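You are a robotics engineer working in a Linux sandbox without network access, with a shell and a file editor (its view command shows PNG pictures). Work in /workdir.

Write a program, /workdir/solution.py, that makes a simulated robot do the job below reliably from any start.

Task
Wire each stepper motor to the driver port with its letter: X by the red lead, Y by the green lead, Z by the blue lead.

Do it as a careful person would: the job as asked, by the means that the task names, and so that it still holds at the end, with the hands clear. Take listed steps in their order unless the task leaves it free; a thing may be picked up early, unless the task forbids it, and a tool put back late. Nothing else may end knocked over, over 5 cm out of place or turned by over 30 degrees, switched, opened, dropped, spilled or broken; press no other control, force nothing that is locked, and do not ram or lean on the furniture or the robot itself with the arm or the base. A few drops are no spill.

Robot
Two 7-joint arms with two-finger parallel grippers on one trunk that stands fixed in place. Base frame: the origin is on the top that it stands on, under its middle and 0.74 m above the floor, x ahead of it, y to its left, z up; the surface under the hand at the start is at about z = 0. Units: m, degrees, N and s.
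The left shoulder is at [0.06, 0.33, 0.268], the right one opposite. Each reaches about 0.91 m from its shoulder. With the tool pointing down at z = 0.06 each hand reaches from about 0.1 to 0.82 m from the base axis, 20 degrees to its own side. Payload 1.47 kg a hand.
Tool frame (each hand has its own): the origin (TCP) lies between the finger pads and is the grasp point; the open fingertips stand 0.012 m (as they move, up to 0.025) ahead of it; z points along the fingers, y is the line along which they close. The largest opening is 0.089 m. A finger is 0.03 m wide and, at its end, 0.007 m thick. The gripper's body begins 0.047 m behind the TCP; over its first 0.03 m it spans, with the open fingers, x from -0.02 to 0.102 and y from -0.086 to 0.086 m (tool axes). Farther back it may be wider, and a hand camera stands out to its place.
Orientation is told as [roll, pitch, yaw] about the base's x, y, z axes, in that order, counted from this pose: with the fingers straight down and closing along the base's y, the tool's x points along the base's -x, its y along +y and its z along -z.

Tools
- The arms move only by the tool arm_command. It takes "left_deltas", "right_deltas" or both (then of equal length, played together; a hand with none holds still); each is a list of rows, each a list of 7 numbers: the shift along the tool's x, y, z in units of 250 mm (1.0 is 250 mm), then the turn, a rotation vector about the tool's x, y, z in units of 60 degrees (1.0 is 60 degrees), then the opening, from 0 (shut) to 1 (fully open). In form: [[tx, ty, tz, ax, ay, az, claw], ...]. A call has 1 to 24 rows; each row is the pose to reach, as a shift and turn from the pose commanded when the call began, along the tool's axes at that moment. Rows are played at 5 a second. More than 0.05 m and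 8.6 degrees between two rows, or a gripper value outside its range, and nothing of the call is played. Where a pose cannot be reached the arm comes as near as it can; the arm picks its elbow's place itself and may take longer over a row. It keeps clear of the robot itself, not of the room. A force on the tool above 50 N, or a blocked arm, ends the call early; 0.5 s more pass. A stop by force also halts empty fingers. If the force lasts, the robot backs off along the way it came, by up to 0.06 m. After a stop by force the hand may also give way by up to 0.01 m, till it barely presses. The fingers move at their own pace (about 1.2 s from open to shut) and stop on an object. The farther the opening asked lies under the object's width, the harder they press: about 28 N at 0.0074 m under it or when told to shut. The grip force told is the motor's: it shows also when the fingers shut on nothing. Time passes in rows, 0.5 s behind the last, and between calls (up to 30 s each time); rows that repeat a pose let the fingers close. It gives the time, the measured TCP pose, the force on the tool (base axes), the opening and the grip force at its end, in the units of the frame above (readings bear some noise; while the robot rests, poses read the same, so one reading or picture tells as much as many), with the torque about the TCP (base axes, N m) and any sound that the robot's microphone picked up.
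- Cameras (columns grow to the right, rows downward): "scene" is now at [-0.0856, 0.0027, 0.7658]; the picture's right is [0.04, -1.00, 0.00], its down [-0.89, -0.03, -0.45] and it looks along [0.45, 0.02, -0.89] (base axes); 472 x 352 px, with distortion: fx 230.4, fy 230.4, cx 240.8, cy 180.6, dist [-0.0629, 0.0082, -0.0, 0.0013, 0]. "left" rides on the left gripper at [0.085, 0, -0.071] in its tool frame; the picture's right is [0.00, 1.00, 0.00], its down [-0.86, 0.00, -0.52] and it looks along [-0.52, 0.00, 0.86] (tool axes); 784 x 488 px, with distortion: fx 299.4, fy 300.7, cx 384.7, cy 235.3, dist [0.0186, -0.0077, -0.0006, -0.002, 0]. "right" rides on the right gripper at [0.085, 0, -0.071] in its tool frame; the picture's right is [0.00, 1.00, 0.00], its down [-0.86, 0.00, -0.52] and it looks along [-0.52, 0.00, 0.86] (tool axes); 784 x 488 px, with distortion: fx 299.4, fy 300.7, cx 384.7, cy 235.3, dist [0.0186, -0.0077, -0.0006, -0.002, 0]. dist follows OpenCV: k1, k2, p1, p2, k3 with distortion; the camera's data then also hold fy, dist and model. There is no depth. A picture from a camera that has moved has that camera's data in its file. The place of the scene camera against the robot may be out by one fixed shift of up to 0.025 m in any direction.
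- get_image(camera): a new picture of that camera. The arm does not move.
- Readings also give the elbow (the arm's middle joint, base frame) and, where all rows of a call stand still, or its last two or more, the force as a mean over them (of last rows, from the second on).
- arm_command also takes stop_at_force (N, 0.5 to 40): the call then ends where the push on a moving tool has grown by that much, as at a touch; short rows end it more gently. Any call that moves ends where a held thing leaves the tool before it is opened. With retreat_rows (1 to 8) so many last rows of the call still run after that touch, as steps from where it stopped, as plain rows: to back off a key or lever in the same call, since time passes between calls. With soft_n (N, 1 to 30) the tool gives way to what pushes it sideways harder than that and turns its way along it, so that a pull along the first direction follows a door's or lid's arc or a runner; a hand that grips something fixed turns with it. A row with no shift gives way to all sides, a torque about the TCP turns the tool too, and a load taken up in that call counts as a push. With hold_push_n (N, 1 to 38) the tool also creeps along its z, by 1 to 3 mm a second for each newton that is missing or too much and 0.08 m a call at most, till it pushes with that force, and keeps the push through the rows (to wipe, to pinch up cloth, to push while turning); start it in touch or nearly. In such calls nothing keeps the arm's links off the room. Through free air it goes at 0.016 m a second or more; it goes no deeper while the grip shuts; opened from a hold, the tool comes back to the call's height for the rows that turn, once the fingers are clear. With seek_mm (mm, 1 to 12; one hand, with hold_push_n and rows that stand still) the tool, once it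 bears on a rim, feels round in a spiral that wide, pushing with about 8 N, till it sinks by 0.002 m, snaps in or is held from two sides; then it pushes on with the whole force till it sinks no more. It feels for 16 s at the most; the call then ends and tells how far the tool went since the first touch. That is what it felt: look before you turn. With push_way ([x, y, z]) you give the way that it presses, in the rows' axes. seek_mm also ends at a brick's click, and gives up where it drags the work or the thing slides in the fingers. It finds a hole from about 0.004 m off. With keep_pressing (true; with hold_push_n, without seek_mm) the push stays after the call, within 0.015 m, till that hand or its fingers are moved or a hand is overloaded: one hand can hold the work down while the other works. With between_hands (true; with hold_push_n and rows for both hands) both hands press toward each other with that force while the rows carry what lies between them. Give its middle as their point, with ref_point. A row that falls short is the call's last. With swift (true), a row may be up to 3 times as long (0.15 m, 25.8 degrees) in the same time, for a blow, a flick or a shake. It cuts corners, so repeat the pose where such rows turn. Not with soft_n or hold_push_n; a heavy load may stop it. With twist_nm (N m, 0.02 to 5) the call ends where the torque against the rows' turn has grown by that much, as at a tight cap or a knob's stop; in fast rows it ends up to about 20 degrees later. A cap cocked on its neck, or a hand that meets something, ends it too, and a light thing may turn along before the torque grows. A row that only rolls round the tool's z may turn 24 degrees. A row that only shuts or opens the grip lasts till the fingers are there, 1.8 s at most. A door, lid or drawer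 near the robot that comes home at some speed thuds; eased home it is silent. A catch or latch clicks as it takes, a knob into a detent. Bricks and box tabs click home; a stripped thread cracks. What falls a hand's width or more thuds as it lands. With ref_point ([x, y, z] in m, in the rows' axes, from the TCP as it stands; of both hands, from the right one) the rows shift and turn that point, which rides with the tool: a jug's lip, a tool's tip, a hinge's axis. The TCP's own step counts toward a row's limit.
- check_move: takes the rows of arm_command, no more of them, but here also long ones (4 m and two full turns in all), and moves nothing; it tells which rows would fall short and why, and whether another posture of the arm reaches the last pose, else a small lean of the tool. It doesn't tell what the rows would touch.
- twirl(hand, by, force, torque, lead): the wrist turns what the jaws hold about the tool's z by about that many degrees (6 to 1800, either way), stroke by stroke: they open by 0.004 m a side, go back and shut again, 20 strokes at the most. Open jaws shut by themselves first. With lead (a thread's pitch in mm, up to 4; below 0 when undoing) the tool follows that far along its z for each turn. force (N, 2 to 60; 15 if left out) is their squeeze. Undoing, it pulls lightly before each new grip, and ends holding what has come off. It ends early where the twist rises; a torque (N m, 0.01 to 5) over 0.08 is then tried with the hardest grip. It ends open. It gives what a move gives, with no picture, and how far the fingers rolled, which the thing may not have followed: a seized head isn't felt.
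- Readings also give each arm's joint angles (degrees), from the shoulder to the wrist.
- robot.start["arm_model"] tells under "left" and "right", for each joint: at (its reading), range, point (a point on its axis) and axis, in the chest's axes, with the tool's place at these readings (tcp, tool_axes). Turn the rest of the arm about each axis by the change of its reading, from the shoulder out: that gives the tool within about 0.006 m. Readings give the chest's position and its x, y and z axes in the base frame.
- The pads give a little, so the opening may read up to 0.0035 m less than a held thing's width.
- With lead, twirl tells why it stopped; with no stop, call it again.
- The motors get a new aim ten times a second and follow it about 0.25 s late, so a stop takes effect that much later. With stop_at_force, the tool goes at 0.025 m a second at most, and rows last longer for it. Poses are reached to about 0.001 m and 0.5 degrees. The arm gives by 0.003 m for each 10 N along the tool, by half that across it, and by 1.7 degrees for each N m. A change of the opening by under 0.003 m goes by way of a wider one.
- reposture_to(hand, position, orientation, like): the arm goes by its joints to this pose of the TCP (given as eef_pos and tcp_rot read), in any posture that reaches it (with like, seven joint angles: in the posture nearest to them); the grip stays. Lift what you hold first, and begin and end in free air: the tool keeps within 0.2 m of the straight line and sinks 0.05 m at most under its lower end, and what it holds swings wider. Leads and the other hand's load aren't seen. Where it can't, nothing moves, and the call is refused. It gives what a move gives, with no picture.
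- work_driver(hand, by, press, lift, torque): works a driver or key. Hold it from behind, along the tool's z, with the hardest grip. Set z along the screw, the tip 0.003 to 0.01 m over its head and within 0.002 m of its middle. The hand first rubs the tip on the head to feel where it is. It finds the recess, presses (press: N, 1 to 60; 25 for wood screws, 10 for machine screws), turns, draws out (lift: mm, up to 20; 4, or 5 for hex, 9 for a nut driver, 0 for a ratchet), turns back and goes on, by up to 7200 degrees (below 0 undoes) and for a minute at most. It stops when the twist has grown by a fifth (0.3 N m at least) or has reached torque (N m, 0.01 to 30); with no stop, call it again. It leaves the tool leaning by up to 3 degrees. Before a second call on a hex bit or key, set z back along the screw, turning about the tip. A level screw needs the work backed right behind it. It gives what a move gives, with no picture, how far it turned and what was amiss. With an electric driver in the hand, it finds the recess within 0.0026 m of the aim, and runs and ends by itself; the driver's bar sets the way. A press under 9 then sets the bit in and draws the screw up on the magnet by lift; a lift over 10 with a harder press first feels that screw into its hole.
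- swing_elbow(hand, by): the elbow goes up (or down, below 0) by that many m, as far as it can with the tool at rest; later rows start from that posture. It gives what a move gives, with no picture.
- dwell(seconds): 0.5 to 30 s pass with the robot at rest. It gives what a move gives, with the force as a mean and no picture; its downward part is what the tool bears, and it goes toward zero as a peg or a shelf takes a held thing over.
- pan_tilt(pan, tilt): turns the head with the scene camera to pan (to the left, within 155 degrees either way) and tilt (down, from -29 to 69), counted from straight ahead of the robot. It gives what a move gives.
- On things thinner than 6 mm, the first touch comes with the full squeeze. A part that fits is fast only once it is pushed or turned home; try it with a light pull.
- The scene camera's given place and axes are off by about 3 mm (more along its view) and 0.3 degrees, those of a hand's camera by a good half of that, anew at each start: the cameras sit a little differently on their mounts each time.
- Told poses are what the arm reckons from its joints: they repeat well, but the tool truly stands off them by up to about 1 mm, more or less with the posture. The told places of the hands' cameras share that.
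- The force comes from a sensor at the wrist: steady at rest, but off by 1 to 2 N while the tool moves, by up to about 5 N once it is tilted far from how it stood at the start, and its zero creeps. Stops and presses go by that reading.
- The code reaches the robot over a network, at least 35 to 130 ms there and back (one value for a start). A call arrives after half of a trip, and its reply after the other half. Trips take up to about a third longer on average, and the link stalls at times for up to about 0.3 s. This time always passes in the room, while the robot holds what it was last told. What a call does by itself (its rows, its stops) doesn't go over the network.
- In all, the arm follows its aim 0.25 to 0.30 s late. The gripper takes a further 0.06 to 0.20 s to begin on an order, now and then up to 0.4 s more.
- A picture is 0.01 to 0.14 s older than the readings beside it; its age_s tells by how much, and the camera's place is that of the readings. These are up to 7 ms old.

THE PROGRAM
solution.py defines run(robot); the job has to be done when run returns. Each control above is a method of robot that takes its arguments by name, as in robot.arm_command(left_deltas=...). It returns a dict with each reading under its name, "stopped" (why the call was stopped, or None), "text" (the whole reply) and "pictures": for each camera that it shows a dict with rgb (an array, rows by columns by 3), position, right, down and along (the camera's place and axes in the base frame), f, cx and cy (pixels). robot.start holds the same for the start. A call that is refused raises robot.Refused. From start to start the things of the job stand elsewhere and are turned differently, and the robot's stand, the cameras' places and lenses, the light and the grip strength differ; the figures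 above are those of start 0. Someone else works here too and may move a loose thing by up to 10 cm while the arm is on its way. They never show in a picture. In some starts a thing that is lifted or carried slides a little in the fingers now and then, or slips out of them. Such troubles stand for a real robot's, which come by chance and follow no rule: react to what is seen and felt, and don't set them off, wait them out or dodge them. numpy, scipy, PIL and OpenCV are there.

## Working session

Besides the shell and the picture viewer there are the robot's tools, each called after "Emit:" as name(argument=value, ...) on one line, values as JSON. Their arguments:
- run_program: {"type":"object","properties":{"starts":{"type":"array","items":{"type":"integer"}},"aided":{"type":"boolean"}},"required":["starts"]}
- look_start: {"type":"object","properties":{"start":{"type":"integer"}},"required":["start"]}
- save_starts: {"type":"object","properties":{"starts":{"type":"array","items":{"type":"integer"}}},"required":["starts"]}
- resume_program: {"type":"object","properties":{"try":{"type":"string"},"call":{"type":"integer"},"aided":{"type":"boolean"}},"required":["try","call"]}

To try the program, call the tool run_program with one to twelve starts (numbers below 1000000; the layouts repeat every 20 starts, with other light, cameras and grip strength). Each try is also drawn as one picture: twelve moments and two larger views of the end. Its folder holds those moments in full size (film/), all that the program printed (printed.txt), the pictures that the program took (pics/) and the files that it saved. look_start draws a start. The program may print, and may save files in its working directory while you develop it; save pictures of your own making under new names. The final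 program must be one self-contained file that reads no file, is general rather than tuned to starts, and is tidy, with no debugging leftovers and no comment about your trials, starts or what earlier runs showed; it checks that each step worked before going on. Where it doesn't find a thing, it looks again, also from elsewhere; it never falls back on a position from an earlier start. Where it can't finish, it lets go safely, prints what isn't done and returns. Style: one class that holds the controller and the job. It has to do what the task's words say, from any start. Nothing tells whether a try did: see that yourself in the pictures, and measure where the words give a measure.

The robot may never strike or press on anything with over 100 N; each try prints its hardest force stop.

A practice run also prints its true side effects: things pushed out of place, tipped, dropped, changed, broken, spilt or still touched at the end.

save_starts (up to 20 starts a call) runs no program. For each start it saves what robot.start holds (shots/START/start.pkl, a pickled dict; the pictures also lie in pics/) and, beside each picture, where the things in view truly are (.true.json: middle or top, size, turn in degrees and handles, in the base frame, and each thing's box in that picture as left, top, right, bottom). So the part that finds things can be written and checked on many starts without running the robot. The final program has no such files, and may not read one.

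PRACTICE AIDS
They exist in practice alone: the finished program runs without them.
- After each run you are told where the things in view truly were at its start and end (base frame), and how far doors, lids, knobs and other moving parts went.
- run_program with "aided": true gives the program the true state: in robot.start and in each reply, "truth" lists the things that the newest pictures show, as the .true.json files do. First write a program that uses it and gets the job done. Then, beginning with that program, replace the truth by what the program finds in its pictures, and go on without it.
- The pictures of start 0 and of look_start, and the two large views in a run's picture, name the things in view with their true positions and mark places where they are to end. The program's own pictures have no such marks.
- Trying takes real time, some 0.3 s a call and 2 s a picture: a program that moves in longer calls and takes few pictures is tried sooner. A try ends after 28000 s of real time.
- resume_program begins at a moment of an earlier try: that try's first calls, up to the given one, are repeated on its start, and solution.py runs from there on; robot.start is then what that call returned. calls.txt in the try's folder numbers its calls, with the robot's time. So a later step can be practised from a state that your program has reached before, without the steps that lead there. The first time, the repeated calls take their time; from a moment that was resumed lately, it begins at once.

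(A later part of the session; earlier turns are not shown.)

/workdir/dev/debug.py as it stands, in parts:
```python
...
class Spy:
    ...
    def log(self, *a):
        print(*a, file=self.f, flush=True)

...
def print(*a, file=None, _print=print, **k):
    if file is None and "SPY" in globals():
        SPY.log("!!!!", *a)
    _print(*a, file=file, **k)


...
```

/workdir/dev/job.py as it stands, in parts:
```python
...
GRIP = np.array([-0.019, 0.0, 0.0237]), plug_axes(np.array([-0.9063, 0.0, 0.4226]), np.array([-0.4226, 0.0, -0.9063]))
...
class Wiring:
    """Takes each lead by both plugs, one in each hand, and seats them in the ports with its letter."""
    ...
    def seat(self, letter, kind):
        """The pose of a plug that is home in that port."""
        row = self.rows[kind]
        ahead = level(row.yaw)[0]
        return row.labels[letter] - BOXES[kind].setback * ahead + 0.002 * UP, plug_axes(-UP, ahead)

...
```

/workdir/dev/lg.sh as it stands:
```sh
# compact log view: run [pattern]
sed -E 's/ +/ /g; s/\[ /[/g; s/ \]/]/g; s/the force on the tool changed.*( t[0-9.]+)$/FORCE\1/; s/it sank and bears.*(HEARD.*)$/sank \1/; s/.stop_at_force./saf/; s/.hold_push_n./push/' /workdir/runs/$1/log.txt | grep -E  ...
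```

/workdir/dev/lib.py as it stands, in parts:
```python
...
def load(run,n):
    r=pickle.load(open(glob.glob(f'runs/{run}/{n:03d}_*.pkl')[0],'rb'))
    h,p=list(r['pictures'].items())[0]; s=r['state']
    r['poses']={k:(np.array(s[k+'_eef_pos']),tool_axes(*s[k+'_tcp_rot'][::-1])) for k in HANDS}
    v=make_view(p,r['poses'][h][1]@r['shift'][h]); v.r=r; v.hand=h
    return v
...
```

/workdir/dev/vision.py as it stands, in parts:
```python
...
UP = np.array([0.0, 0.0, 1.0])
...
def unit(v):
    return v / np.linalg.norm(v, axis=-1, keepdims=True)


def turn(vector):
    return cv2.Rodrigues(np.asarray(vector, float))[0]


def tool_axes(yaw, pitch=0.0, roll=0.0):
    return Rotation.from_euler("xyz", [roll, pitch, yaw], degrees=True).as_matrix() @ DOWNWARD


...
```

```bash
cd /workdir && for r in 019_start102 020_start110 022_start100 022_start101 022_start105 022_start107 023_start115 026_start119; do echo == $r; sh dev/lg.sh $r . 220 | grep -B3 -A1 "HEARD.*pop" | grep -v "^ " ; done; cat > dev/t49.py <<'E'
import pickle,glob,collections,numpy as np
zs=collections.Counter()
for d in sorted(glob.glob('runs/0[12]*')):
  prev={}
  for f in sorted(glob.glob(d+'/*.pkl')):
    try: r=pickle.load(open(f,'rb'))
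    except Exception as e: continue
    for t in r.get('truth') or []:
        if t['name'].endswith('plug') and 0.03<t['centre'][2]<0.056 and t['centre'][0]<0.32:
            k=(t['name'],t['centre'][0]<0.23)
            prev.setdefault(k,[]).append((round(t['centre'][2]*1000,1),t['tilt']))
  for k,v in prev.items():
    u=[a for i,a in enumerate(v) if i==0 or abs(a[0]-v[i-1][0])>0.25]
    zs[(k[1],round(v[-1][0]*2)/2)]+=1
    if len(u)>1: print(d,k,u)
print(sorted(zs.items()))
E
timeout 550 python3 dev/t49.py
```

```text
== 019_start102
228 unplug l [201.2 102.4 67.1] [0 65 -3] F[-0.8 -1.3 0.9] g25.9 j[-32 58 65 128 -11 81 -126] s52 {saf: 6} t215.1
229 unplug>close_on>set_fingers l [201.3 102.6 67.1] [0 65 -3] F[-0.8 -0.2 1.2] g14.7 j[-32 58 65 128 -11 81 -126] s52 t217.1
231 unplug l [201.3 102.6 79.3] [0 65 -3] F[-0.7 -1.4 0.6] g14.7 j[-33 57 67 128 -10 82 -126] s51 HEARD pop t218.9
233 unplug l [202. 103.1 86.9] [0 65 -3] F[-0.7 -1.3 0.5] g14.7 j[-34 56 68 128 -9 83 -126] s51 t220.6
== 020_start110
517 unplug r [199.7 -22. 68.2] [0 65 -1] F[0.6 -0.4 0.] g26.0 j[-20 60 63 121 -4 75 -123] s52 {saf: 6} t716.6
518 unplug>close_on>set_fingers r [199.7 -21. 68.] [1 65 0] F[0.4 2.4 0.2] g15.2 j[-20 60 63 121 -4 75 -123] s52 t718.2
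520 unplug r [199.1 -22. 87.8] [-1 65 -2] F[0.2 -0.2 -0.3] g15.2 j[-21 58 66 122 -2 77 -122] s51 {saf: 25} HEARD pop t720.9
522 unplug r [199.2 -21.3 122.5] [-1 65 -2] F[0.5 -0.3 -0.3] g15.2 j[-24 55 70 122 0 79 -120] s51 {saf: 7} t723.0
--
933 unplug l [205.2 228.6 68.2] [1 65 0] F[0. 0.7 0.1] g26.0 j[-55 53 68 137 -19 89 -134] s49 {saf: 6} t1289.7
934 unplug>close_on>set_fingers l [205.1 228.8 68.3] [0 65 -2] F[-0.3 2.1 0.4] g15.2 j[-55 53 68 137 -19 89 -134] s49 t1291.5
936 unplug l [204.4 228.6 87.7] [0 65 -1] F[-0.2 0.9 -0.3] g15.2 j[-58 52 71 138 -17 91 -134] s49 {saf: 25} HEARD pop t1294.2
938 unplug l [204.5 227.9 122.5] [0 65 -1] F[-0.1 0.9 0.] g14.8 j[-62 49 78 138 -13 95 -133] s48 {saf: 7} t1296.3
== 022_start100
281 unplug r [200.2 -29.7 68.2] [0 65 -1] F[-0.4 1.5 -1.6] g26.0 j[-21 58 63 122 -3 75 -124] s50 {saf: 6} t421.8
282 unplug>close_on>set_fingers r [201.2 -28.5 69.7] [0 65 -2] F[0.7 4.1 1.2] g15.6 j[-20 58 63 122 -3 75 -124] s50 t423.2
284 unplug r [201. -29.8 87.1] [0 65 -1] F[1.9 3.5 -0.9] g15.2 j[-22 56 65 123 -2 77 -124] s50 {saf: 25} HEARD pop t426.0
286 unplug r [198.5 -30.6 122.1] [1 65 0] F[0.6 2.1 -2.] g15.2 j[-25 53 70 124 0 80 -123] s49 {saf: 7} t428.2
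== 022_start101
332 insert>push_home>press r [205.2 -42.4 68.7] [0 66 0] F[3. -2.4 15.7] g14.8 j[-22 59 63 122 -5 78 -124] s52 {push: 16} HEARD snap t494.3
333 insert>open_and_back_off>let_go>set_fingers r [205.2 -42.4 68.7] [0 66 0] F[0.7 -0.3 0.3] g26.0 j[-22 59 63 122 -5 78 -124] s52 t496.1
335 insert>open_and_back_off r [250. -42.9 84.5] [0 66 0] F[0.6 -0.3 0.6] g26.0 j[-21 60 63 113 -5 85 -125] s51 t497.6
337 insert r [355.8 -59. 177.7] [-5 64 -28] F[-4. 11.2 -10.9] g26.0 j[-36 51 69 107 6 88 -116] s48 HEARD pop t499.5
339 insert>approach r [356. -126.5 151.8] [-5 63 -41] F[-0.9 4.5 -3.1] g26.0 j[-53 46 70 121 8 80 -120] s43 | l [363. 52.4 153.2] [0 65 28] F[1.4 -4.3 3.3] g15.2 j[-39 60 72 110 0 81 -113] s56 {saf: 7} stopped in row 4 (
== 022_start105
152 insert>push_home>press r [211.8 82. 67.7] [0 66 2] F[0.3 -4.5 15.1] g14.8 j[3 64 56 98 1 81 -123] s50 {push: 16} HEARD snap t239.9
153 insert>open_and_back_off>let_go>set_fingers r [211.9 81.9 67.7] [0 66 2] F[-0.3 0. -0.1] g26.1 j[2 64 56 98 2 81 -123] s50 t241.8
155 insert>open_and_back_off r [256.9 83.1 82.6] [0 66 1] F[-0.6 0.2 -0.6] g26.1 j[3 65 56 90 1 88 -123] s49 t243.4
157 insert r [378.7 62.6 180.2] [-1 64 -26] F[-1.2 2.9 -3.1] g26.1 j[-12 55 59 89 12 85 -114] s45 HEARD pop t245.6
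159 insert>approach r [379.5 -91.9 148.2] [0 65 -40] F[-0.9 2.4 -1.9] g26.1 j[-44 42 61 117 18 77 -127] s37 | l [380.5 98.5 149.5] [0 65 26] F[1.3 -2.9 1.8] g15.2 j[-39 56 67 105 1 89 -120] s50 {saf: 7} t252.7
== 022_start107
393 unplug r [204.1 -30.2 67.4] [0 65 1] F[1.8 -0.3 -0.1] g26.0 j[-20 60 63 121 -6 77 -123] s52 {saf: 6} t572.6
394 unplug>close_on>set_fingers r [204.6 -29.8 67.6] [0 65 1] F[2.7 1.4 0.] g14.9 j[-20 60 63 121 -6 77 -123] s52 t574.0
396 unplug r [203.7 -30.6 87.6] [-1 65 0] F[1.4 -0.8 -0.2] g14.9 j[-22 58 66 121 -4 79 -122] s52 {saf: 25} HEARD pop t576.8
398 unplug r [205.1 -31. 122.8] [0 65 1] F[1.9 -0.9 -0.2] g14.9 j[-25 56 70 122 -1 81 -121] s52 {saf: 7} t578.8
== 023_start115
565 unplug r [209.9 -36.7 67.8] [1 65 2] F[-2.7 2.7 0.9] g26.1 j[-21 61 64 120 -7 79 -123] s53 {saf: 6} t939.0
566 unplug>close_on>set_fingers r [209.9 -36.5 68.] [1 65 2] F[-2.7 3.8 1.7] g15.2 j[-21 61 64 120 -7 79 -123] s53 t940.6
568 unplug r [209.3 -37.8 88.] [0 65 1] F[-2.4 2.7 0.8] g15.2 j[-22 60 66 120 -6 81 -122] s53 {saf: 25} HEARD pop t943.3
570 unplug r [209.5 -36.2 122.2] [0 65 2] F[-2.4 2.9 0.7] g15.2 j[-25 57 71 120 -3 84 -121] s53 {saf: 7} t945.3
== 026_start119
599 unplug r [293. 70. 63.1] [-1 65 -6] F[1.2 1.6 -1.3] g26.0 j[-3 70 59 90 -3 85 -119] s55 {saf: 6} t855.6
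600 unplug>close_on>set_fingers r [293.4 70. 63.3] [0 65 -6] F[1.8 2.1 -0.7] g15.2 j[-3 70 59 90 -3 85 -119] s55 t857.1
602 unplug r [294.9 70.2 84.2] [0 65 -6] F[1.1 1.6 -1.2] g15.2 j[-4 69 61 91 -2 86 -118] s55 {saf: 25} HEARD pop t860.0
603 unplug>mind_elbow swing_elbow r [294.8 69.4 84.3] [0 65 -6] F[1.2 1.3 -1.3] g15.2 j[0 62 53 91 4 86 -124] s46 t861.1
--
625 catch>hang>travel>mind_elbow swing_elbow r [321.7 3.2 417.3] [-16 20 -142] F[-0.4 0.7 -2.8] g15.2 j[-75 39 139 118 -19 68 28] s41 t890.4
627 catch>hang>travel r [311.3 -8.2 451.3] [-9 13 -166] F[-2.2 2.2 -8.7] g15.2 j[-81 28 148 106 -19 83 52] s26 {saf: 7} t892.8
628 catch>hang>travel>mind_elbow swing_elbow r [311.8 -8.3 452.2] [-9 13 -166] F[-2.2 1.8 -8.3] g15.2 j[-63 35 139 105 -29 87 61] s41 t894.0
630 catch>hang>travel r [302.3 -20.8 493.] [0 10 170] F[0.1 0.4 -1.3] g15.2 j[-66 18 139 86 -23 105 78] s23 {saf: 7} HEARD pop t896.5
631 catch>hang>travel>mind_elbow swing_elbow r [301.9 -21.3 492.6] [0 10 170] F[0.5 0.2 -1.1] g15.2 j[-43 27 129 85 -33 110 86] s41 t897.8
runs/014_start3 ('green plug', False) [(55.0, 2), (41.0, 2)]
runs/015_start100 ('green plug', False) [(40.0, 1), (39.0, 0)]
runs/018_start102 ('blue plug', True) [(45.0, 0), (46.0, 0)]
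runs/019_start102 ('blue plug', True) [(45.0, 0), (47.0, 2)]
runs/019_start103 ('green plug', True) [(45.0, 0), (46.0, 0)]
runs/019_start108 ('blue plug', False) [(39.0, 0), (40.0, 0)]
runs/019_start111 ('blue plug', True) [(45.0, 0), (46.0, 0)]
runs/019_start111 ('blue plug', False) [(39.0, 0), (40.0, 0)]
runs/020_start102 ('blue plug', True) [(46.0, 2), (47.0, 3)]
runs/020_start110 ('blue plug', False) [(39.0, 0), (40.0, 0)]
runs/020_start110 ('red plug', True) [(45.0, 0), (46.0, 0)]
runs/021_start101 ('blue plug', True) [(45.0, 0), (46.0, 0)]
runs/021_start102 ('blue plug', True) [(45.0, 0), (46.0, 0)]
runs/021_start110 ('blue plug', True) [(45.0, 0), (46.0, 0)]
runs/022_start100 ('green plug', True) [(47.0, 9), (46.0, 2)]
runs/022_start101 ('blue plug', True) [(45.0, 0), (46.0, 0)]
runs/022_start101 ('blue plug', False) [(39.0, 0), (40.0, 0)]
runs/022_start103 ('blue plug', False) [(39.0, 0), (40.0, 0)]
runs/022_start104 ('blue plug', False) [(39.0, 0), (40.0, 0)]
runs/022_start107 ('green plug', False) [(39.0, 0), (40.0, 0)]
runs/022_start107 ('red plug', True) [(45.0, 0), (46.0, 0)]
runs/022_start110 ('green plug', True) [(45.0, 0), (46.0, 0)]
runs/023_start101 ('blue plug', False) [(39.0, 0), (40.0, 0)]
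runs/023_start101 ('red plug', True) [(45.0, 0), (46.0, 0)]
runs/023_start105 ('blue plug', True) [(45.0, 0), (46.0, 0)]
runs/023_start105 ('green plug', True) [(45.0, 0), (46.0, 0)]
runs/023_start112 ('green plug', True) [(45.0, 0), (46.0, 0)]
runs/023_start113 ('blue plug', False) [(39.0, 0), (40.0, 0)]
runs/023_start113 ('green plug', False) [(39.0, 0), (40.0, 0)]
runs/023_start115 ('blue plug', False) [(39.0, 0), (40.0, 0)]
runs/025_start106 ('blue plug', True) [(45.0, 0), (46.0, 0)]
runs/025_start106 ('blue plug', False) [(39.0, 0), (40.0, 0)]
runs/025_start106 ('green plug', True) [(45.0, 0), (46.0, 0)]
runs/025_start108 ('blue plug', True) [(45.0, 0), (46.0, 0)]
runs/025_start108 ('red plug', True) [(45.0, 0), (46.0, 0)]
runs/025_start111 ('green plug', True) [(45.0, 0), (46.0, 0)]
runs/025_start111 ('green plug', False) [(39.0, 0), (40.0, 0)]
runs/025_start116 ('blue plug', True) [(45.0, 0), (46.0, 0)]
runs/025_start117 ('blue plug', True) [(45.0, 0), (46.0, 0)]
runs/025_start117 ('red plug', True) [(45.0, 0), (46.0, 0)]
[((False, 39.0), 10), ((False, 40.0), 83), ((False, 41.0), 6), ((False, 49.0), 1), ((False, 50.0), 1), ((True, 45.0), 1), ((True, 46.0), 109), ((True, 47.0), 9)]
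```

```bash
cd /workdir && sh dev/lg.sh 031_start215 "STEP|!!!!|push_home|retreat|find_label|held_plug" 190 | sed -n 1,200p | tail -75
```

```text
!!!! Setback: the plug did not snap home.
STEP 542 Y grips right left ready left right seated ('Z', 'motor') ('Z', 'driver')
 held_plug_shift -0.2
 held_plug_shift -0.8
 held_plug_shift 0.8
 find_label [0.1 0.5 0.] s0.93 X0.66 Y0.91 Z0.64
555 insert>push_home r [232.2 -25.5 90.] [0 65 1] F[2.8 1. 0.8] g15.3 j[-20 61 65 114 -6 84 -122] s54 {saf: 8} t802.2
557 insert>push_home r [231.8 -25.7 78.3] [0 65 1] F[3.1 1.3 1.6] g15.3 j[-20 62 64 114 -7 82 -122] s54 {saf: 5} stopped in row 9 (right hand): FORCE t804.6
558 insert>push_home>press r [214.1 -36.2 78.1] [0 65 1] F[3.8 1.7 3.4] g15.3 j[-22 61 65 119 -7 80 -122] s53 {push: 3} t808.0
559 insert>push_home>press r [213.9 -36.1 77.7] [0 65 1] F[2.8 0.9 15.5] g15.3 j[-22 61 65 119 -7 80 -122] s54 {push: 16} t810.3
560 insert>push_home>press r [207.8 -36.5 71.5] [1 66 2] F[3.3 1.6 1.] g15.3 j[-22 62 64 120 -7 80 -123] s54 {push: 16, 'seek_mm': 4} stopped in row 8 (right hand): it sank and bears again, 
561 insert>push_home>press r [208.7 -36. 69.3] [1 67 2] F[3.9 -4.5 23.8] g15.0 j[-21 63 64 119 -7 80 -123] s54 {push: 24} t818.3
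!!!! Setback: the plug did not snap home.
STEP 565 Y grips right left ready left right seated ('Z', 'motor') ('Z', 'driver')
 held_plug_shift 0.2
 held_plug_shift -0.6
 held_plug_shift 0.2
 find_label [0.4 0.7 0.] s0.92 X0.68 Y0.93 Z0.65
578 insert>push_home r [230.9 -46.2 90.1] [-1 65 0] F[2.5 0.9 0.7] g15.3 j[-24 60 66 117 -7 84 -122] s53 {saf: 8} t844.4
580 insert>push_home r [231.4 -46.2 78.3] [0 66 1] F[3. 0.9 1.5] g15.3 j[-23 61 65 117 -7 83 -123] s54 {saf: 5} stopped in row 9 (right hand): FORCE t846.8
581 insert>push_home>press r [213.4 -36.6 78.3] [0 66 1] F[3.1 0.9 1.4] g15.3 j[-22 61 65 119 -7 80 -122] s54 {push: 3} t850.3
582 insert>push_home>press r [213.6 -35.6 77.5] [1 66 2] F[2.9 0. 15.2] g15.3 j[-22 62 65 119 -7 81 -122] s54 {push: 16} t852.5
583 insert>push_home>press r [208. -36.6 71.] [0 66 2] F[3.5 1. 0.9] g15.0 j[-22 62 64 119 -7 80 -122] s54 {push: 16, 'seek_mm': 4} stopped in row 8 (right hand): it sank and bears again, or
584 insert>push_home>press r [208.5 -36.2 68.2] [0 67 2] F[4.2 -4.3 21.2] g15.0 j[-21 63 64 119 -7 80 -123] s55 {push: 24} t860.4
!!!! Setback: the plug did not snap home.
STEP 588 Y grips right left ready left seated ('Z', 'motor') ('Z', 'driver')
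STEP 617 Y grips left ready left seated ('Z', 'motor') ('Z', 'driver')
!!!! Setback: a plug slipped out of the fingers.
STEP 663 Y grips right ready right seated ('Z', 'motor') ('Z', 'driver')
STEP 744 Y grips right left ready left right seated ('Z', 'motor') ('Z', 'driver')
 held_plug_shift -0.3
 held_plug_shift 0.5
 held_plug_shift 0.1
 find_label [0.4 0.4 0.] s0.94 X0.69 Y0.92 Z0.67
756 insert>push_home r [209.8 -38.2 91.6] [0 65 1] F[3. 1.3 0.5] g15.3 j[-20 53 63 121 0 80 -127] s46 {saf: 8} t1135.5
758 insert>push_home r [208.7 -38.3 73.7] [0 65 1] F[2.9 1.3 0.2] g15.3 j[-19 55 61 121 -1 78 -128] s47 {saf: 5} stopped in row 11 (right hand): FORCE t1138.4
759 insert>push_home>press r [208.6 -38.1 66.8] [0 66 1] F[2.9 0. 15.5] g15.3 j[-18 56 60 120 -2 78 -128] s47 {push: 16} HEARD snap t1140.7
764 insert>retreat r [326.6 -37.3 117.5] [-1 65 0] F[2.7 1.2 0.6] g25.8 j[-13 59 58 94 -2 99 -128] s47 {saf: 5} t1148.9
766 insert>retreat r [423.5 -59.3 179.7] [0 50 -25] F[2.1 1.3 0.4] g25.8 j[-28 44 62 98 4 87 -120] s39 {saf: 5} t1154.3
STEP 766 Y grips left ready left seated ('Z', 'motor') ('Z', 'driver') ('Y', 'motor')
 held_plug_shift -0.0
 held_plug_shift 1.1
 find_label [-0.6 2.1 0.] s0.91 X0.64 Y0.92 Z0.63 E0.64
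778 insert>push_home l [310.6 29.7 85.8] [0 65 -7] F[0.1 -0.6 1.3] g15.0 j[-11 67 62 92 -11 100 -126] s55 {saf: 8} t1170.1
780 insert>push_home l [311.3 29.9 69.6] [0 65 -7] F[0.8 -1.7 -1.7] g15.0 j[-11 68 60 92 -12 99 -126] s55 {saf: 5} stopped in row 11 (left hand): FORCE t1172.9
781 insert>push_home>press l [311.3 29.6 62.2] [0 65 -7] F[1.8 1.3 15.4] g15.0 j[-10 69 60 91 -12 99 -127] s55 {push: 16} HEARD snap t1175.1
786 insert>retreat l [427.5 16.5 111.] [0 65 -7] F[0.2 -0.7 1.5] g25.8 j[9 79 56 41 -13 128 -132] s55 {saf: 5} t1183.5
788 insert>retreat l [425.5 31.4 146.2] [2 57 11] F[0.3 -0.5 1.2] g25.8 j[-12 62 60 76 -6 103 -121] s51 {saf: 5} t1185.8
790 insert>retreat l [423.3 48.1 180.] [0 50 25] F[0.4 -0.3 1.] g25.8 j[-30 49 67 97 -1 86 -115] s46 {saf: 5} t1188.0
STEP 790 Y grips ready seated ('Z', 'motor') ('Z', 'driver') ('Y', 'motor') ('Y', 'driver')
STEP 833 X grips right ready seated ('Z', 'motor') ('Z', 'driver') ('Y', 'motor') ('Y', 'driver')
STEP 896 X grips right left ready left seated ('Z', 'motor') ('Z', 'driver') ('Y', 'motor') ('Y', 'driver')
!!!! Setback: a plug slipped out of the fingers.
STEP 921 X grips left ready left seated ('Z', 'motor') ('Z', 'driver') ('Y', 'motor') ('Y', 'driver')
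STEP 973 X grips left right ready left right seated ('Z', 'motor') ('Z', 'driver') ('Y', 'motor') ('Y', 'driver')
 held_plug_shift 1.7
 held_plug_shift 0.1
 held_plug_shift 0.9
 find_label [-0.3 0.7 0.] s0.89 X0.89 Y0.75 Z0.73
984 insert>push_home l [207.8 212. 88.9] [0 65 1] F[0.3 -0.7 1.2] g15.3 j[-56 50 70 137 -13 89 -134] s47 {saf: 8} t1481.9
986 insert>push_home l [207.2 211.9 71.9] [0 65 1] F[0.3 -0.6 -2.7] g15.3 j[-54 51 67 137 -15 87 -134] s47 {saf: 5} stopped in row 11 (left hand): FORCE t1484.8
987 insert>push_home>press l [207.3 211.5 66.3] [0 65 1] F[1.1 1.3 12.] g15.3 j[-53 52 66 136 -16 86 -134] s47 {push: 16} HEARD snap t1487.0
992 insert>retreat l [324.4 213.5 117.6] [0 65 1] F[0.3 -0.7 1.3] g25.8 j[-43 55 65 110 -13 104 -136] s48 {saf: 5} t1495.4
994 insert>retreat l [423.7 231.9 180.8] [0 50 25] F[0.4 -0.4 1.] g25.8 j[-54 44 70 104 -6 97 -129] s43 {saf: 5} t1500.8
STEP 994 X grips right ready right seated ('Z', 'motor') ('Z', 'driver') ('Y', 'motor') ('Y', 'driver') ('X', 'motor')
 held_plug_shift 1.4
 held_plug_shift -0.8
 find_label [-0.6 -2.3 0.] s0.86 X0.88 Y0.71 Z0.66 E0.67
1003 insert>push_home r [305.6 -12.3 86.2] [-1 65 -8] F[3. 1. 0.9] g15.0 j[-17 62 60 102 -2 87 -123] s51 {saf: 8} t1512.8
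1005 insert>push_home r [305.8 -11.8 65.9] [0 65 -7] F[2.9 1.6 -2.] g15.0 j[-16 64 58 101 -4 85 -124] s51 {saf: 5} stopped in row 13 (right hand): FORCE t1516.0
1006 insert>push_home>press r [306.1 -11.5 60.] [0 66 -7] F[2.4 -3.5 15.9] g15.0 j[-15 65 58 100 -4 86 -124] s51 {push: 16} HEARD snap t1518.2
1011 insert>retreat r [422.6 -26.4 109.1] [0 65 -7] F[2.7 1. 0.8] g25.8 j[-7 70 56 68 -4 108 -125] s52 {saf: 5} t1526.7
1013 insert>retreat r [424.1 51.8 179.9] [0 50 -25] F[2.2 1. 0.7] g25.8 j[-11 53 61 85 1 84 -110] s46 {saf: 5} t1531.6
STEP 1013 X grips ready seated ('Z', 'motor') ('Z', 'driver') ('Y', 'motor') ('Y', 'driver') ('X', 'motor') ('X', 'driver')
!!!! All three motors are wired.
```

```bash
cd /workdir && sh dev/lg.sh 031_start226 "STEP|!!!!|push_home|retreat|find_label|held_plug|stopped" 190 | sed -n 1,200p | tail -75; sh dev/lg.sh 031_start212 . 200 | sed -n 60,125p
```

```text
320 insert>push_home>mind_elbow swing_elbow l [303.4 85.7 86.2] [0 65 0] F[-0.1 1.6 -0.4] g14.8 j[-21 56 57 106 -5 94 -132] s45 t497.3
322 insert>push_home l [302.4 85.6 67.7] [0 65 0] F[-1. 1.3 -0.5] g14.8 j[-20 58 56 106 -6 92 -133] s45 {saf: 5} stopped in row 11 (left hand): FORCE t500.3
323 insert>push_home>press l [302.6 85.2 62.1] [0 66 0] F[-1.3 5.7 15.3] g14.8 j[-19 59 55 105 -6 93 -133] s46 {push: 16} HEARD snap t502.5
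328 insert>retreat l [420.6 84.7 111.4] [0 65 -1] F[-0.2 1.5 -0.2] g26.1 j[-9 66 52 70 -7 115 -134] s47 {saf: 5} t511.0
330 insert>retreat l [414. 105.1 180.4] [0 50 25] F[0.3 0.4 -0.3] g26.1 j[-35 38 62 103 5 88 -126] s35 {saf: 5} t514.7
331 insert>retreat>mind_elbow swing_elbow l [413.9 105.3 180.] [0 50 25] F[-0.1 1.3 -0.1] g26.1 j[-40 46 70 103 -1 88 -119] s44 t515.7
STEP 331 Z grips ready seated ('Z', 'motor') ('Z', 'driver')
STEP 376 Y grips left ready seated ('Z', 'motor') ('Z', 'driver')
STEP 438 Y grips left right ready right seated ('Z', 'motor') ('Z', 'driver')
STEP 467 Y grips right ready right seated ('Z', 'motor') ('Z', 'driver')
515 catch r [370. -145.8 440.3] [-5 28 -95] F[-0.5 -0.7 0.2] g15.2 j[-88 50 136 113 -13 84 -34] s62 | l [409. 88.4 226.2] [0 57 47] F[-0.7 1.6 0.7] g0.0 j[-56 38 79 116 16 75 -113] s39 {saf:
!!!! Setback: a plug slipped out of the fingers.
STEP 516 Y grips right ready right seated ('Z', 'motor') ('Z', 'driver')
!!!! Setback: a plug slid in the fingers.
STEP 551 Y grips right left ready right seated ('Z', 'motor') ('Z', 'driver')
STEP 578 Y grips right ready right seated ('Z', 'motor') ('Z', 'driver')
STEP 627 Y grips right left ready left right seated ('Z', 'motor') ('Z', 'driver')
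 held_plug_shift 0.8
 held_plug_shift 2.3
 held_plug_shift -0.2
 find_label [1.5 0.3 0.] s0.93 X0.63 Y0.89 Z0.64
638 insert>push_home r [192.8 -32.9 88.5] [0 65 -4] F[-0.7 -0.7 0.2] g14.8 j[-27 57 68 127 -3 73 -121] s52 {saf: 8} t967.3
640 insert>push_home r [193.4 -33.1 79.7] [0 65 -4] F[-0.6 -1. 1.8] g14.8 j[-26 58 66 126 -4 73 -121] s52 {saf: 5} stopped in row 7 (right hand): FORCE t969.5
641 insert>push_home>press r [192.6 -32.9 78.9] [1 65 -4] F[-2. -0.9 15.] g14.8 j[-26 59 66 127 -3 72 -122] s53 {push: 16} t971.7
642 insert>push_home>press r [188.2 -32.8 72.9] [0 64 -4] F[-0.3 -1.2 0.5] g14.8 j[-26 59 66 127 -4 71 -122] s52 {push: 16, 'seek_mm': 4} stopped in row 8 (right hand): it sank and bears aga
643 insert>push_home>press r [188.6 -32.7 70.5] [0 65 -4] F[2.3 -6.3 24.6] g14.8 j[-25 59 65 127 -4 72 -122] s53 {push: 24} t979.6
!!!! Setback: the plug did not snap home.
STEP 647 Y grips right left ready left right seated ('Z', 'motor') ('Z', 'driver')
 held_plug_shift -0.1
 held_plug_shift 0.1
 held_plug_shift 0.2
 find_label [2.3 -0.9 0.] s0.93 X0.67 Y0.91 Z0.65
658 insert>push_home r [211.2 -25.8 88.4] [0 65 -5] F[-0.4 -1.1 0.] g15.2 j[-26 60 67 123 -4 75 -120] s54 {saf: 8} t1006.2
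660 insert>push_home r [211.9 -26.4 80.] [0 65 -5] F[-0.7 -1.3 0.5] g15.2 j[-25 60 66 123 -5 75 -120] s54 {saf: 5} stopped in row 7 (right hand): FORCE t1008.3
661 insert>push_home>press r [192.7 -34.9 79.7] [-1 65 -5] F[-0.8 -1.3 0.] g15.2 j[-27 59 67 127 -5 73 -120] s54 {push: 3} t1011.7
662 insert>push_home>press r [189.7 -34.1 75.3] [0 66 -5] F[-5.1 -0.7 4.3] g15.2 j[-26 60 66 127 -5 73 -120] s54 {push: 16} t1014.0
663 insert>push_home>press r [193. -34.3 66.5] [0 68 -4] F[-0.2 -1. 0.2] g15.2 j[-25 63 64 125 -5 74 -121] s55 {push: 16, 'seek_mm': 4} stopped in row 8 (right hand): sank HEARD snap t1024.1
668 insert>retreat r [312.5 -43.6 115.6] [0 68 -4] F[-0.8 -1.7 -0.1] g26.1 j[-22 63 64 101 -4 95 -122] s54 {saf: 5} t1032.4
670 insert>retreat r [413.4 -53.3 180.8] [0 50 -25] F[-1.1 -1.2 -0.5] g26.1 j[-33 49 70 100 -2 85 -114] s47 {saf: 5} t1038.0
STEP 670 Y grips left ready left seated ('Z', 'motor') ('Z', 'driver') ('Y', 'motor')
 held_plug_shift 0.5
 held_plug_shift 0.5
 find_label [-1.4 0.9 0.] s0.88 X0.63 Y0.90 Z0.61 E0.63
680 insert>push_home l [302. 42.8 85.3] [0 65 -1] F[-0.3 2.6 0.1] g14.8 j[-15 59 57 101 -3 93 -129] s47 {saf: 8} t1052.4
682 insert>push_home l [302.5 43.6 66.6] [0 65 -1] F[-0.6 2.3 -2.9] g14.8 j[-14 61 55 101 -5 91 -130] s47 {saf: 5} stopped in row 12 (left hand): FORCE t1055.6
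683 insert>push_home>press l [302.6 43.5 61.7] [0 65 -1] F[-0.1 5.1 15.4] g14.8 j[-13 62 55 100 -5 91 -130] s47 {push: 16} HEARD snap t1057.8
688 insert>retreat l [419.7 42.7 110.] [0 65 -1] F[-0.5 2.3 0.3] g26.1 j[-2 70 52 63 -6 116 -131] s48 {saf: 5} t1066.3
690 insert>retreat l [414.2 62.5 180.2] [0 50 25] F[-0.9 2.1 0.6] g26.1 j[-29 40 61 101 6 86 -122] s36 {saf: 5} t1070.0
STEP 690 Y grips ready seated ('Z', 'motor') ('Z', 'driver') ('Y', 'motor') ('Y', 'driver')
STEP 745 X grips left ready seated ('Z', 'motor') ('Z', 'driver') ('Y', 'motor') ('Y', 'driver')
STEP 796 X grips left right ready right seated ('Z', 'motor') ('Z', 'driver') ('Y', 'motor') ('Y', 'driver')
STEP 824 X grips right ready right seated ('Z', 'motor') ('Z', 'driver') ('Y', 'motor') ('Y', 'driver')
STEP 879 X grips right left ready left right seated ('Z', 'motor') ('Z', 'driver') ('Y', 'motor') ('Y', 'driver')
 held_plug_shift 0.9
 held_plug_shift 1.0
 held_plug_shift -0.2
 find_label [0.1 -0.9 0.] s0.89 X0.88 Y0.72 Z0.71
890 insert>push_home l [210.2 214.7 90.2] [-1 65 -5] F[0.2 2.6 0.3] g14.8 j[-51 48 69 135 -14 91 -137] s45 {saf: 8} t1366.2
892 insert>push_home l [210.4 214.5 72.5] [0 65 -4] F[-0.3 2.1 -2.2] g14.8 j[-48 50 66 134 -16 89 -137] s45 {saf: 5} stopped in row 11 (left hand): FORCE t1369.2
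893 insert>push_home>press l [210.6 214.4 67.] [1 66 -4] F[1.1 4.1 14.3] g14.8 j[-47 51 64 134 -16 89 -137] s45 {push: 16} HEARD snap t1371.4
898 insert>retreat l [327.6 205. 118.] [1 65 -4] F[0.1 2.5 0.4] g26.1 j[-37 54 63 107 -14 107 -138] s46 {saf: 5} t1379.9
900 insert>retreat l [370. 221.3 149.] [2 58 12] F[0.3 2. 0.3] g26.1 j[-47 47 66 107 -8 102 -135] s43 {saf: 5} t1382.9
902 insert>retreat l [412.1 235.1 180.6] [0 50 25] F[0.2 2. 0.8] g26.1 j[-55 40 69 107 -3 96 -132] s39 {saf: 5} t1385.8
STEP 902 X grips right ready right seated ('Z', 'motor') ('Z', 'driver') ('Y', 'motor') ('Y', 'driver') ('X', 'motor')
 held_plug_shift 0.9
 held_plug_shift 0.4
 find_label [1.4 -2.7 0.] s0.89 X0.88 Y0.71 Z0.68 E0.68
913 insert>push_home r [303.2 1.8 84.8] [0 65 -1] F[-0.4 -2. 0.4] g14.8 j[-11 66 61 95 -5 92 -123] s53 {saf: 8} t1399.7
915 insert>push_home r [303.2 2.1 74.2] [0 65 -1] F[-0.7 -2. 2.1] g14.8 j[-11 67 60 95 -6 91 -123] s53 {saf: 5} stopped in row 9 (right hand): FORCE t1402.1
916 insert>push_home>press r [303. 2.5 73.8] [1 66 0] F[-3.6 -3.3 14.1] g14.8 j[-11 67 60 95 -6 91 -124] s54 {push: 16} t1404.3
917 insert>push_home>press r [300.7 1.4 61.7] [2 65 1] F[-0.6 -1.1 0.9] g14.8 j[-11 68 59 95 -7 90 -125] s54 {push: 16, 'seek_mm': 4} stopped in row 8 (right hand): sank HEARD snap t1407.8
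922 insert>retreat r [418.8 -1. 115.9] [2 65 1] F[-0.4 -1.9 0.1] g26.1 j[1 74 57 56 -7 116 -126] s54 {saf: 5} t1415.9
924 insert>retreat r [411.8 56.6 180.4] [0 50 -25] F[-0.6 -1.9 0.3] g26.1 j[-13 52 63 88 1 82 -109] s46 {saf: 5} t1420.3
STEP 924 X grips ready seated ('Z', 'motor') ('Z', 'driver') ('Y', 'motor') ('Y', 'driver') ('X', 'motor') ('X', 'driver')
!!!! All three motors are wired.
81 catch>mind_elbow swing_elbow r [506. -41.4 230.2] [0 65 -50] F[-1. 4.3 3.] g32.0 j[-33 52 63 90 17 81 -108] s46 t109.9
82 catch PIC 6 right
84 catch r [414.1 -118. 229.9] [0 64 -50] F[-1.1 4.1 2.3] g32.0 j[-59 38 74 116 22 80 -118] s38 t112.6
85 catch PIC 7 right
 find_plugs [393.5 66.9 138.4] a[16. 0.6 -98.7] w[86.3 48.4 14.3] m0.027
87 catch r [460.7 -79.9 229.5] [0 65 -50] F[-1.3 4.3 2.8] g32.0 j[-45 45 68 104 20 80 -113] s42 t114.9
89 catch>present l [395.3 -8.1 570.9] [0 45 140] F[0.3 0.4 -0.3] g14.9 j[-88 30 151 103 -32 62 26] s28 {saf: 7.0} t117.0
90 catch>present>mind_elbow swing_elbow l [395.1 -8.2 570.8] [0 45 140] F[0.2 0.7 -0.2] g14.9 j[-71 35 144 102 -44 68 32] s42 t118.2
91 catch>present dwell t120.8
93 catch r [478.2 7.2 214.6] [17 60 -36] F[-0.7 3.9 2.3] g32.0 j[-34 47 67 102 18 65 -115] s44 t122.3
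94 catch PIC 8 right
96 catch r [377.5 -73.3 195.3] [16 60 -37] F[-1. 4.2 2.3] g32.0 j[-64 37 82 130 25 63 -126] s38 t124.4
97 catch PIC 9 right
99 catch r [414.1 -12.7 190.8] [16 60 -37] F[-0.5 3.7 3.] g32.0 j[-45 42 73 119 23 59 -121] s41 t125.9
100 catch PIC 10 right
 find_plugs [382.7 40.5 138.6] a[12.2 8.5 -98.9] w[76.3 62.9 14.8] m0.035
102 catch r [403.1 6.1 178.8] [19 63 -34] F[-1. 4.1 2.9] g32.0 j[-42 45 71 120 25 57 -123] s43 {saf: 7.0} t130.2
104 catch r [388.5 27.4 165.9] [19 63 -33] F[-0.8 3.7 2.6] g32.0 j[-39 46 71 122 26 52 -124] s44 {saf: 7.0} t132.2
105 catch>close_on>set_fingers r [388.5 27.4 165.9] [19 63 -33] F[-0.8 3.9 2.5] g14.9 j[-39 46 71 122 26 52 -124] s44 t133.8
107 catch r [393. 25.4 192.7] [0 65 -50] F[-1. 4.1 2.7] g14.9 j[-37 44 70 116 25 61 -114] s42 | l [394.8 21.6 551.1] [0 45 130] F[0. 0.6 -0.4] g14.9 j[-70 46 143 109 -44 66 23] s57 {saf: 7.0} t136.0
108 catch>mind_elbow swing_elbow l [395.1 21.5 551.4] [0 45 130] F[0.3 0.3 0.3] g14.9 j[-79 41 145 109 -36 62 18] s48 t137.0
STEP 108 Z grips left right ready right seated
110 let_hang r [393.9 -12.8 246.5] [-7 50 -63] F[-0.8 3.1 1.4] g14.9 j[-53 23 84 120 28 66 -103] s25 | l [396.5 53.5 535.2] [14 37 165] F[0.4 0.5 0.2] g15.2 j[-89 38 151 109 -34 69 44] s38 {saf: 7.0} 
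111 let_hang>mind_elbow swing_elbow r [393.8 -12.6 246.7] [-7 50 -62] F[-0.8 3.1 1.3] g14.9 j[-55 40 91 121 10 60 -90] s44 t141.7
113 let_hang r [396.5 -52.7 300.5] [-9 34 -70] F[-0.6 1.9 0.6] g14.9 j[-71 29 107 117 6 70 -76] s34 | l [397.2 86.5 517.8] [19 25 -167] F[0.1 0.3 0.1] g15.2 j[-97 34 154 106 -30 77 66] s31 {saf: 5.470
114 let_hang>mind_elbow swing_elbow r [396.5 -52.9 301.3] [-8 34 -70] F[-0.2 1.9 1.1] g14.9 j[-67 38 107 117 -2 70 -69] s44 t146.2
115 let_hang>mind_elbow swing_elbow l [397.3 86.3 517.8] [19 25 -167] F[0.2 0.2 0.2] g15.2 j[-83 38 148 105 -38 82 72] s43 t147.3
117 let_hang r [397.3 -90.2 355.] [-8 18 -76] F[-0.2 1.2 -0.2] g14.9 j[-75 30 118 109 -7 83 -58] s37 | l [397.6 118.1 501.4] [18 12 -141] F[0.4 -0.1 0.] g15.2 j[-88 33 147 101 -31 90 92] s37 {saf: 5} 
119 let_hang r [399.1 -129. 408.2] [-5 2 -83] F[0. 0.2 -0.6] g15.2 j[-80 23 125 97 -14 98 -51] s29 | l [399.4 150.2 484.] [11 0 -116] F[0. 0.3 0.] g15.2 j[-92 29 143 96 -22 96 111] s35 {saf: 5} t154.1
120 let_hang>mind_elbow swing_elbow r [398.7 -129.4 407.7] [-5 2 -83] F[0.1 0.3 -0.1] g15.2 j[-67 32 121 97 -22 101 -43] s44 t155.2
121 let_hang>mind_elbow swing_elbow l [399.3 150.1 484.] [11 0 -116] F[0.1 0.4 0.4] g15.2 j[-87 31 140 96 -25 98 113] s40 t156.2
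123 let_hang r [399.8 -166.5 463.1] [0 -14 -90] F[0.3 -0.4 -0.7] g15.2 j[-67 20 121 84 -27 115 -43] s30 | l [400.5 183.2 468.3] [0 -7 -90] F[0.1 0.2 0.4] g15.2 j[-92 29 135 94 -15 101 132] s38 {saf: 5
124 let_hang>mind_elbow swing_elbow r [399.8 -167.5 462.9] [0 -13 -90] F[0.4 -0.2 -1.] g15.2 j[-58 26 119 84 -33 119 -37] s41 t160.7
125 let_hang l [399.1 233.5 467.3] [0 -6 -90] F[0.4 -0.1 0.5] g15.2 j[-95 35 136 96 -19 104 129] s47 {push: 5} t166.2
127 let_hang l [400.4 182.9 467.2] [0 -6 -90] F[0.3 0.3 0.1] g15.2 j[-91 29 135 94 -16 101 132] s39 {saf: 7.0} t169.0
129 let_hang r [399.4 -143. 478.] [-1 -2 -85] F[0.3 0. -0.6] g14.9 j[-57 32 122 82 -29 114 -38] s51 | l [397.4 112.1 336.4] [-2 -31 -99] F[0.3 0.5 0.4] g14.9 j[-87 45 124 125 -10 68 124] s51 {saf: 7.0
131 let_hang r [399.1 -117.6 491.6] [0 10 -80] F[0.2 0. -0.1] g14.9 j[-57 38 125 83 -27 108 -39] s61 | l [393.5 42.3 204.5] [0 -55 -110] F[0.5 1. 0.6] g14.9 j[-68 60 94 138 -7 40 101] s62 {saf: 6.6394
132 let_hang>mind_elbow swing_elbow l [393.6 42.4 204.4] [0 -55 -110] F[0.7 0.7 0.5] g14.9 j[-70 43 95 138 17 42 82] s45 t183.7
133 let_hang>mind_elbow swing_elbow r [399.2 -117.8 491.7] [0 10 -80] F[0.2 0.2 -0.4] g14.9 j[-65 31 124 84 -20 105 -45] s50 t184.8
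134 let_hang>open_and_back_off>let_go>set_fingers l [393.5 42.5 204.4] [0 -55 -110] F[0.5 0.6 0.7] g53.2 j[-70 43 95 138 17 41 82] s45 t186.4
136 let_hang>open_and_back_off l [407.6 80.7 233.1] [0 -55 -110] F[0.7 0.9 0.3] g53.2 j[-78 43 99 135 15 50 83] s46 t187.9
STEP 136 Z grips right ready right seated
138 catch>hang r [364.4 -109.1 491.3] [0 10 -105] F[0.5 -0.2 -0.2] g15.2 j[-76 32 136 92 -20 101 -17] s45 {saf: 7.0} t190.1
140 catch>hang r [330.5 -100. 492.5] [0 10 -130] F[0.4 -0.4 -0.4] g15.2 j[-85 32 147 97 -19 99 9] s37 {saf: 6.329179606750063} t192.3
141 catch>travel>reposture reposture_to l [460.2 180.1 280.4] [0 65 50] F[0.4 0.8 0.5] g53.2 j[-60 44 75 100 16 93 -112] s45 t197.0
143 catch>travel l [459.8 180.3 279.6] [1 65 50] F[0.2 1. 0.6] g32.0 j[-59 45 74 100 16 94 -111] s45 t198.5
144 catch dwell t202.1
146 catch l [413.6 117.7 229.9] [-1 65 49] F[0.5 0.9 0.5] g32.0 j[-60 42 77 116 19 79 -115] s43 t203.6
147 catch PIC 11 left
149 catch l [506.9 41.5 230.2] [0 65 50] F[0.6 0.9 0.5] g32.0 j[-34 54 66 90 14 80 -106] s49 t205.4
150 catch PIC 12 left
 find_plugs [411.1 -50.8 129.6] a[12.3 -7.1 -99.] w[-25.5 96.2 -10.1] m0.032
152 catch l [459.3 79.9 229.7] [0 65 50] F[0.1 0.8 0.7] g32.0 j[-47 47 71 105 17 78 -111] s45 t207.4
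154 catch>present r [338.9 -118.4 498.3] [0 10 -100] F[0. 0.2 -0.3] g14.9 j[-77 36 140 94 -20 103 -19] s50 {saf: 7.0} t209.2
155 catch>present dwell t211.8
157 catch l [390.2 72.4 198.4] [-12 59 35] F[0.5 0.9 0.9] g32.0 j[-56 41 78 122 16 69 -120] s42 t213.2
158 catch PIC 13 left
160 catch l [481.7 -20.4 210.4] [-10 59 36] F[0.4 0.9 0.4] g32.0 j[-27 52 66 93 11 72 -110] s48 t215.1
161 catch PIC 14 left
163 catch l [418.2 6.3 189.6] [-12 59 35] F[0.3 0.9 0.8] g32.0 j[-40 46 72 113 15 64 -116] s45 {saf: 7.0} t218.8
164 catch PIC 15 left
 find_plugs [392. -45.2 137.2] a[17.3 -3.9 -98.4] w[68. -71.8 14.8] m0.029
166 catch l [413.4 -15.8 181.] [-17 58 29] F[0.5 0.7 0.4] g32.0 j[-37 49 71 112 14 61 -118] s46 {saf: 7.0} t223.0
168 catch l [397.7 -34.1 164.8] [-17 58 29] F[0.1 0.9 0.5] g32.0 j[-34 49 71 115 14 57 -118] s47 {saf: 7.0} t225.0
169 catch>close_on>set_fingers l [397.7 -34. 164.8] [-16 58 30] F[0.3 0.9 0.5] g15.2 j[-34 49 71 115 14 57 -117] s46 t226.6
171 catch r [334.8 -109. 485.2] [0 10 -115] F[0.1 -0.1 -0.1] g15.2 j[-81 35 144 99 -20 99 -4] s44 | l [395.3 -29.6 178.9] [-9 62 39] F[0.2 0.6 0.3] g14.9 j[-36 49 72 115 18 58 -114] s46 {saf: 7.0} t22
```

```bash
cd /workdir && cat > dev/t50.py <<'E'
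exec(open('dev/lib.py').read())
END={212:dict(X=(228,89,149),Y=(257,-43,52),Z=(206,112,131)),213:dict(X=(252,122,104),Y=(240,25,157),Z=(221,129,153)),
214:dict(X=(232,88,149),Y=(248,-45,66),Z=(227,39,148)),215:dict(X=(258,112,109),Y=(237,-41,80),Z=(232,71,161)),
216:dict(X=(225,103,150),Y=(206,26,155),Z=(210,83,159)),217:dict(X=(212,111,141),Y=(211,11,159),Z=(207,30,67)),
218:dict(X=(215,84,149),Y=(220,-1,160),Z=(211,39,152)),219:dict(X=(243,106,111),Y=(227,-34,80),Z=(221,114,154)),
223:dict(X=(253,139,96),Y=(222,32,159),Z=(223,138,151)),224:dict(X=(224,112,148),Y=(218,20,160),Z=(210,54,146)),
226:dict(X=(271,116,96),Y=(212,33,149),Z=(245,38,72)),230:dict(X=(227,117,150),Y=(280,15,75),Z=(221,67,151))}
def transport(v,a,b):
    ax=np.cross(a,b); s=np.linalg.norm(ax)
    return v if s<1e-9 else turn(ax/s*np.arctan2(s,a@b))@v
def ang(a,b,t): return np.degrees(np.arctan2(np.cross(a,b)@t,a@b))
out=[]
for d in sorted(glob.glob('runs/031_*')):
    n=int(d.split('start')[1])
    steps=pickle.load(open(d+'/steps.dat','rb'))
    J=Wiring.__new__(Wiring); vars(J).update(pickle.loads(list(steps.values())[-1]))
    poses={}; letter=None; last={}; 
    for line in open(d+'/log.txt'):
        if line.startswith('STEP'):
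            letter=line.split()[2]; continue
        for h,p,r in re.findall(r' ([lr]) \[([^\]]*)\] \[([^\]]*)\] F',line):
            r=[float(x) for x in r.split()]; poses[h]=(np.array([float(x) for x in p.split()])/1000,tool_axes(r[2],r[1],r[0]),r)
        if 'catch>close_on>set_fingers' in line:
            h=re.search(r'set_fingers +([lr])',line)[1]; last[letter]=dict(c=h,C=poses[h],H=poses['l' if h=='r' else 'r'])
        m=re.search(r'push_home>press +([lr]).*HEARD snap',line)
        if m and 'm' not in last[letter]: last[letter]['m']=m[1]
    for L,q in last.items():
        H=q['H'][1]@GRIP[1]; C=q['C'][1]@GRIP[1]
        v=transport(transport(H[:,2],-H[:,0],-UP),-UP,C[:,0]); f0=ang(v,C[:,2],C[:,0])
        kinds=('driver','motor') if q['c']==q['m'] else ('motor','driver')
        A,B=(J.seat(L,k) for k in kinds); c=unit((B[0]-A[0])*[1,1,0])
        v=transport(transport(A[1][:,2],UP,c),c,-UP); f1=ang(v,B[1][:,2],-UP)
        tw=(f1-f0+180)%360-180
        mid=(A[0]+B[0])*500
        out.append((L,round(tw),n,'catcher',q['c'],'motor',q['m'],'hyaw',q['H'][2][2],'cyaw',q['C'][2][2],round(f0),round(f1),np.int32(END[n][L]-mid*[1,1,0])))
for o in sorted(out,key=lambda o:o[:2]): print(*o)
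E
python3 dev/t50.py
```

```text
X -23 217 catcher l motor l hyaw -40.0 cyaw 15.0 69 47 [-27  -5 141]
X 2 223 catcher r motor l hyaw -175.0 cyaw -26.0 49 51 [10 15 96]
X 27 215 catcher r motor l hyaw 155.0 cyaw -56.0 27 55 [ 16  11 109]
X 41 219 catcher r motor l hyaw 135.0 cyaw -69.0 8 49 [ 15   3 111]
X 46 213 catcher r motor l hyaw 125.0 cyaw -73.0 7 52 [ 20   4 104]
X 51 226 catcher l motor l hyaw -125.0 cyaw 67.0 0 52 [28  6 96]
X 63 224 catcher r motor l hyaw 125.0 cyaw -11.0 -15 48 [-16  -3 148]
X 77 230 catcher r motor l hyaw 110.0 cyaw -27.0 -30 47 [-13  -9 150]
X 87 216 catcher r motor l hyaw 90.0 cyaw -34.0 -40 47 [ -4  -4 150]
X 87 218 catcher r motor l hyaw 90.0 cyaw -36.0 -38 50 [-11  -7 149]
X 91 212 catcher r motor l hyaw 100.0 cyaw -26.0 -38 53 [-14  -6 149]
X 97 214 catcher r motor l hyaw 80.0 cyaw -42.0 -47 49 [-14 -11 149]
Y -144 216 catcher l motor r hyaw -100.0 cyaw 28.0 38 -107 [-22  24 155]
Y -124 212 catcher l motor r hyaw -120.0 cyaw 41.0 15 -109 [ 11 -33  52]
Y -119 230 catcher r motor r hyaw 130.0 cyaw -75.0 11 -108 [44 -4 75]
Y -96 226 catcher l motor r hyaw -130.0 cyaw 67.0 -6 -103 [-20  27 149]
Y -82 213 catcher l motor r hyaw -130.0 cyaw 75.0 -9 -91 [  2  11 157]
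Y -75 215 catcher l motor r hyaw -160.0 cyaw 7.0 -28 -103 [ -9 -38  80]
Y -74 219 catcher l motor r hyaw -165.0 cyaw 44.0 -36 -110 [ -2 -30  80]
Y -72 224 catcher r motor r hyaw 105.0 cyaw -20.0 -37 -109 [ -9   8 160]
Y -71 217 catcher r motor r hyaw 80.0 cyaw -48.0 -45 -116 [-17   0 159]
Y -71 223 catcher r motor r hyaw 100.0 cyaw -28.0 -35 -106 [-13  12 159]
Y -63 218 catcher r motor r hyaw 100.0 cyaw -28.0 -35 -98 [-13  11 160]
Y -20 214 catcher r motor r hyaw 40.0 cyaw -117.0 -80 -100 [  4 -39  66]
Z -172 224 catcher l motor r hyaw -170.0 cyaw -10.0 -20 168 [-23 -41 146]
Z -170 230 catcher l motor r hyaw -160.0 cyaw 0.0 -18 171 [-13 -36 151]
Z -156 214 catcher l motor r hyaw -150.0 cyaw 26.0 -31 173 [-18 -39 148]
Z -54 217 catcher r motor r hyaw 0.0 cyaw -100.0 -146 161 [-27 -65  67]
Z 95 226 catcher r motor r hyaw -154.0 cyaw -55.0 87 -178 [  7 -51  72]
Z 123 219 catcher l motor r hyaw -100.0 cyaw 30.0 38 161 [-10  33 154]
Z 137 223 catcher l motor r hyaw -100.0 cyaw 26.0 42 179 [-14  34 151]
Z 138 212 catcher l motor r hyaw -100.0 cyaw 30.0 36 174 [-36  37 131]
Z 145 216 catcher l motor r hyaw -120.0 cyaw 19.0 18 163 [-18  -2 159]
Z 147 213 catcher l motor r hyaw -100.0 cyaw 29.0 39 -175 [-14  31 153]
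Z 161 218 catcher l motor r hyaw -130.0 cyaw 10.0 11 172 [-20 -31 152]
Z 170 215 catcher l motor r hyaw -130.0 cyaw 18.0 4 174 [-15  -9 161]
```

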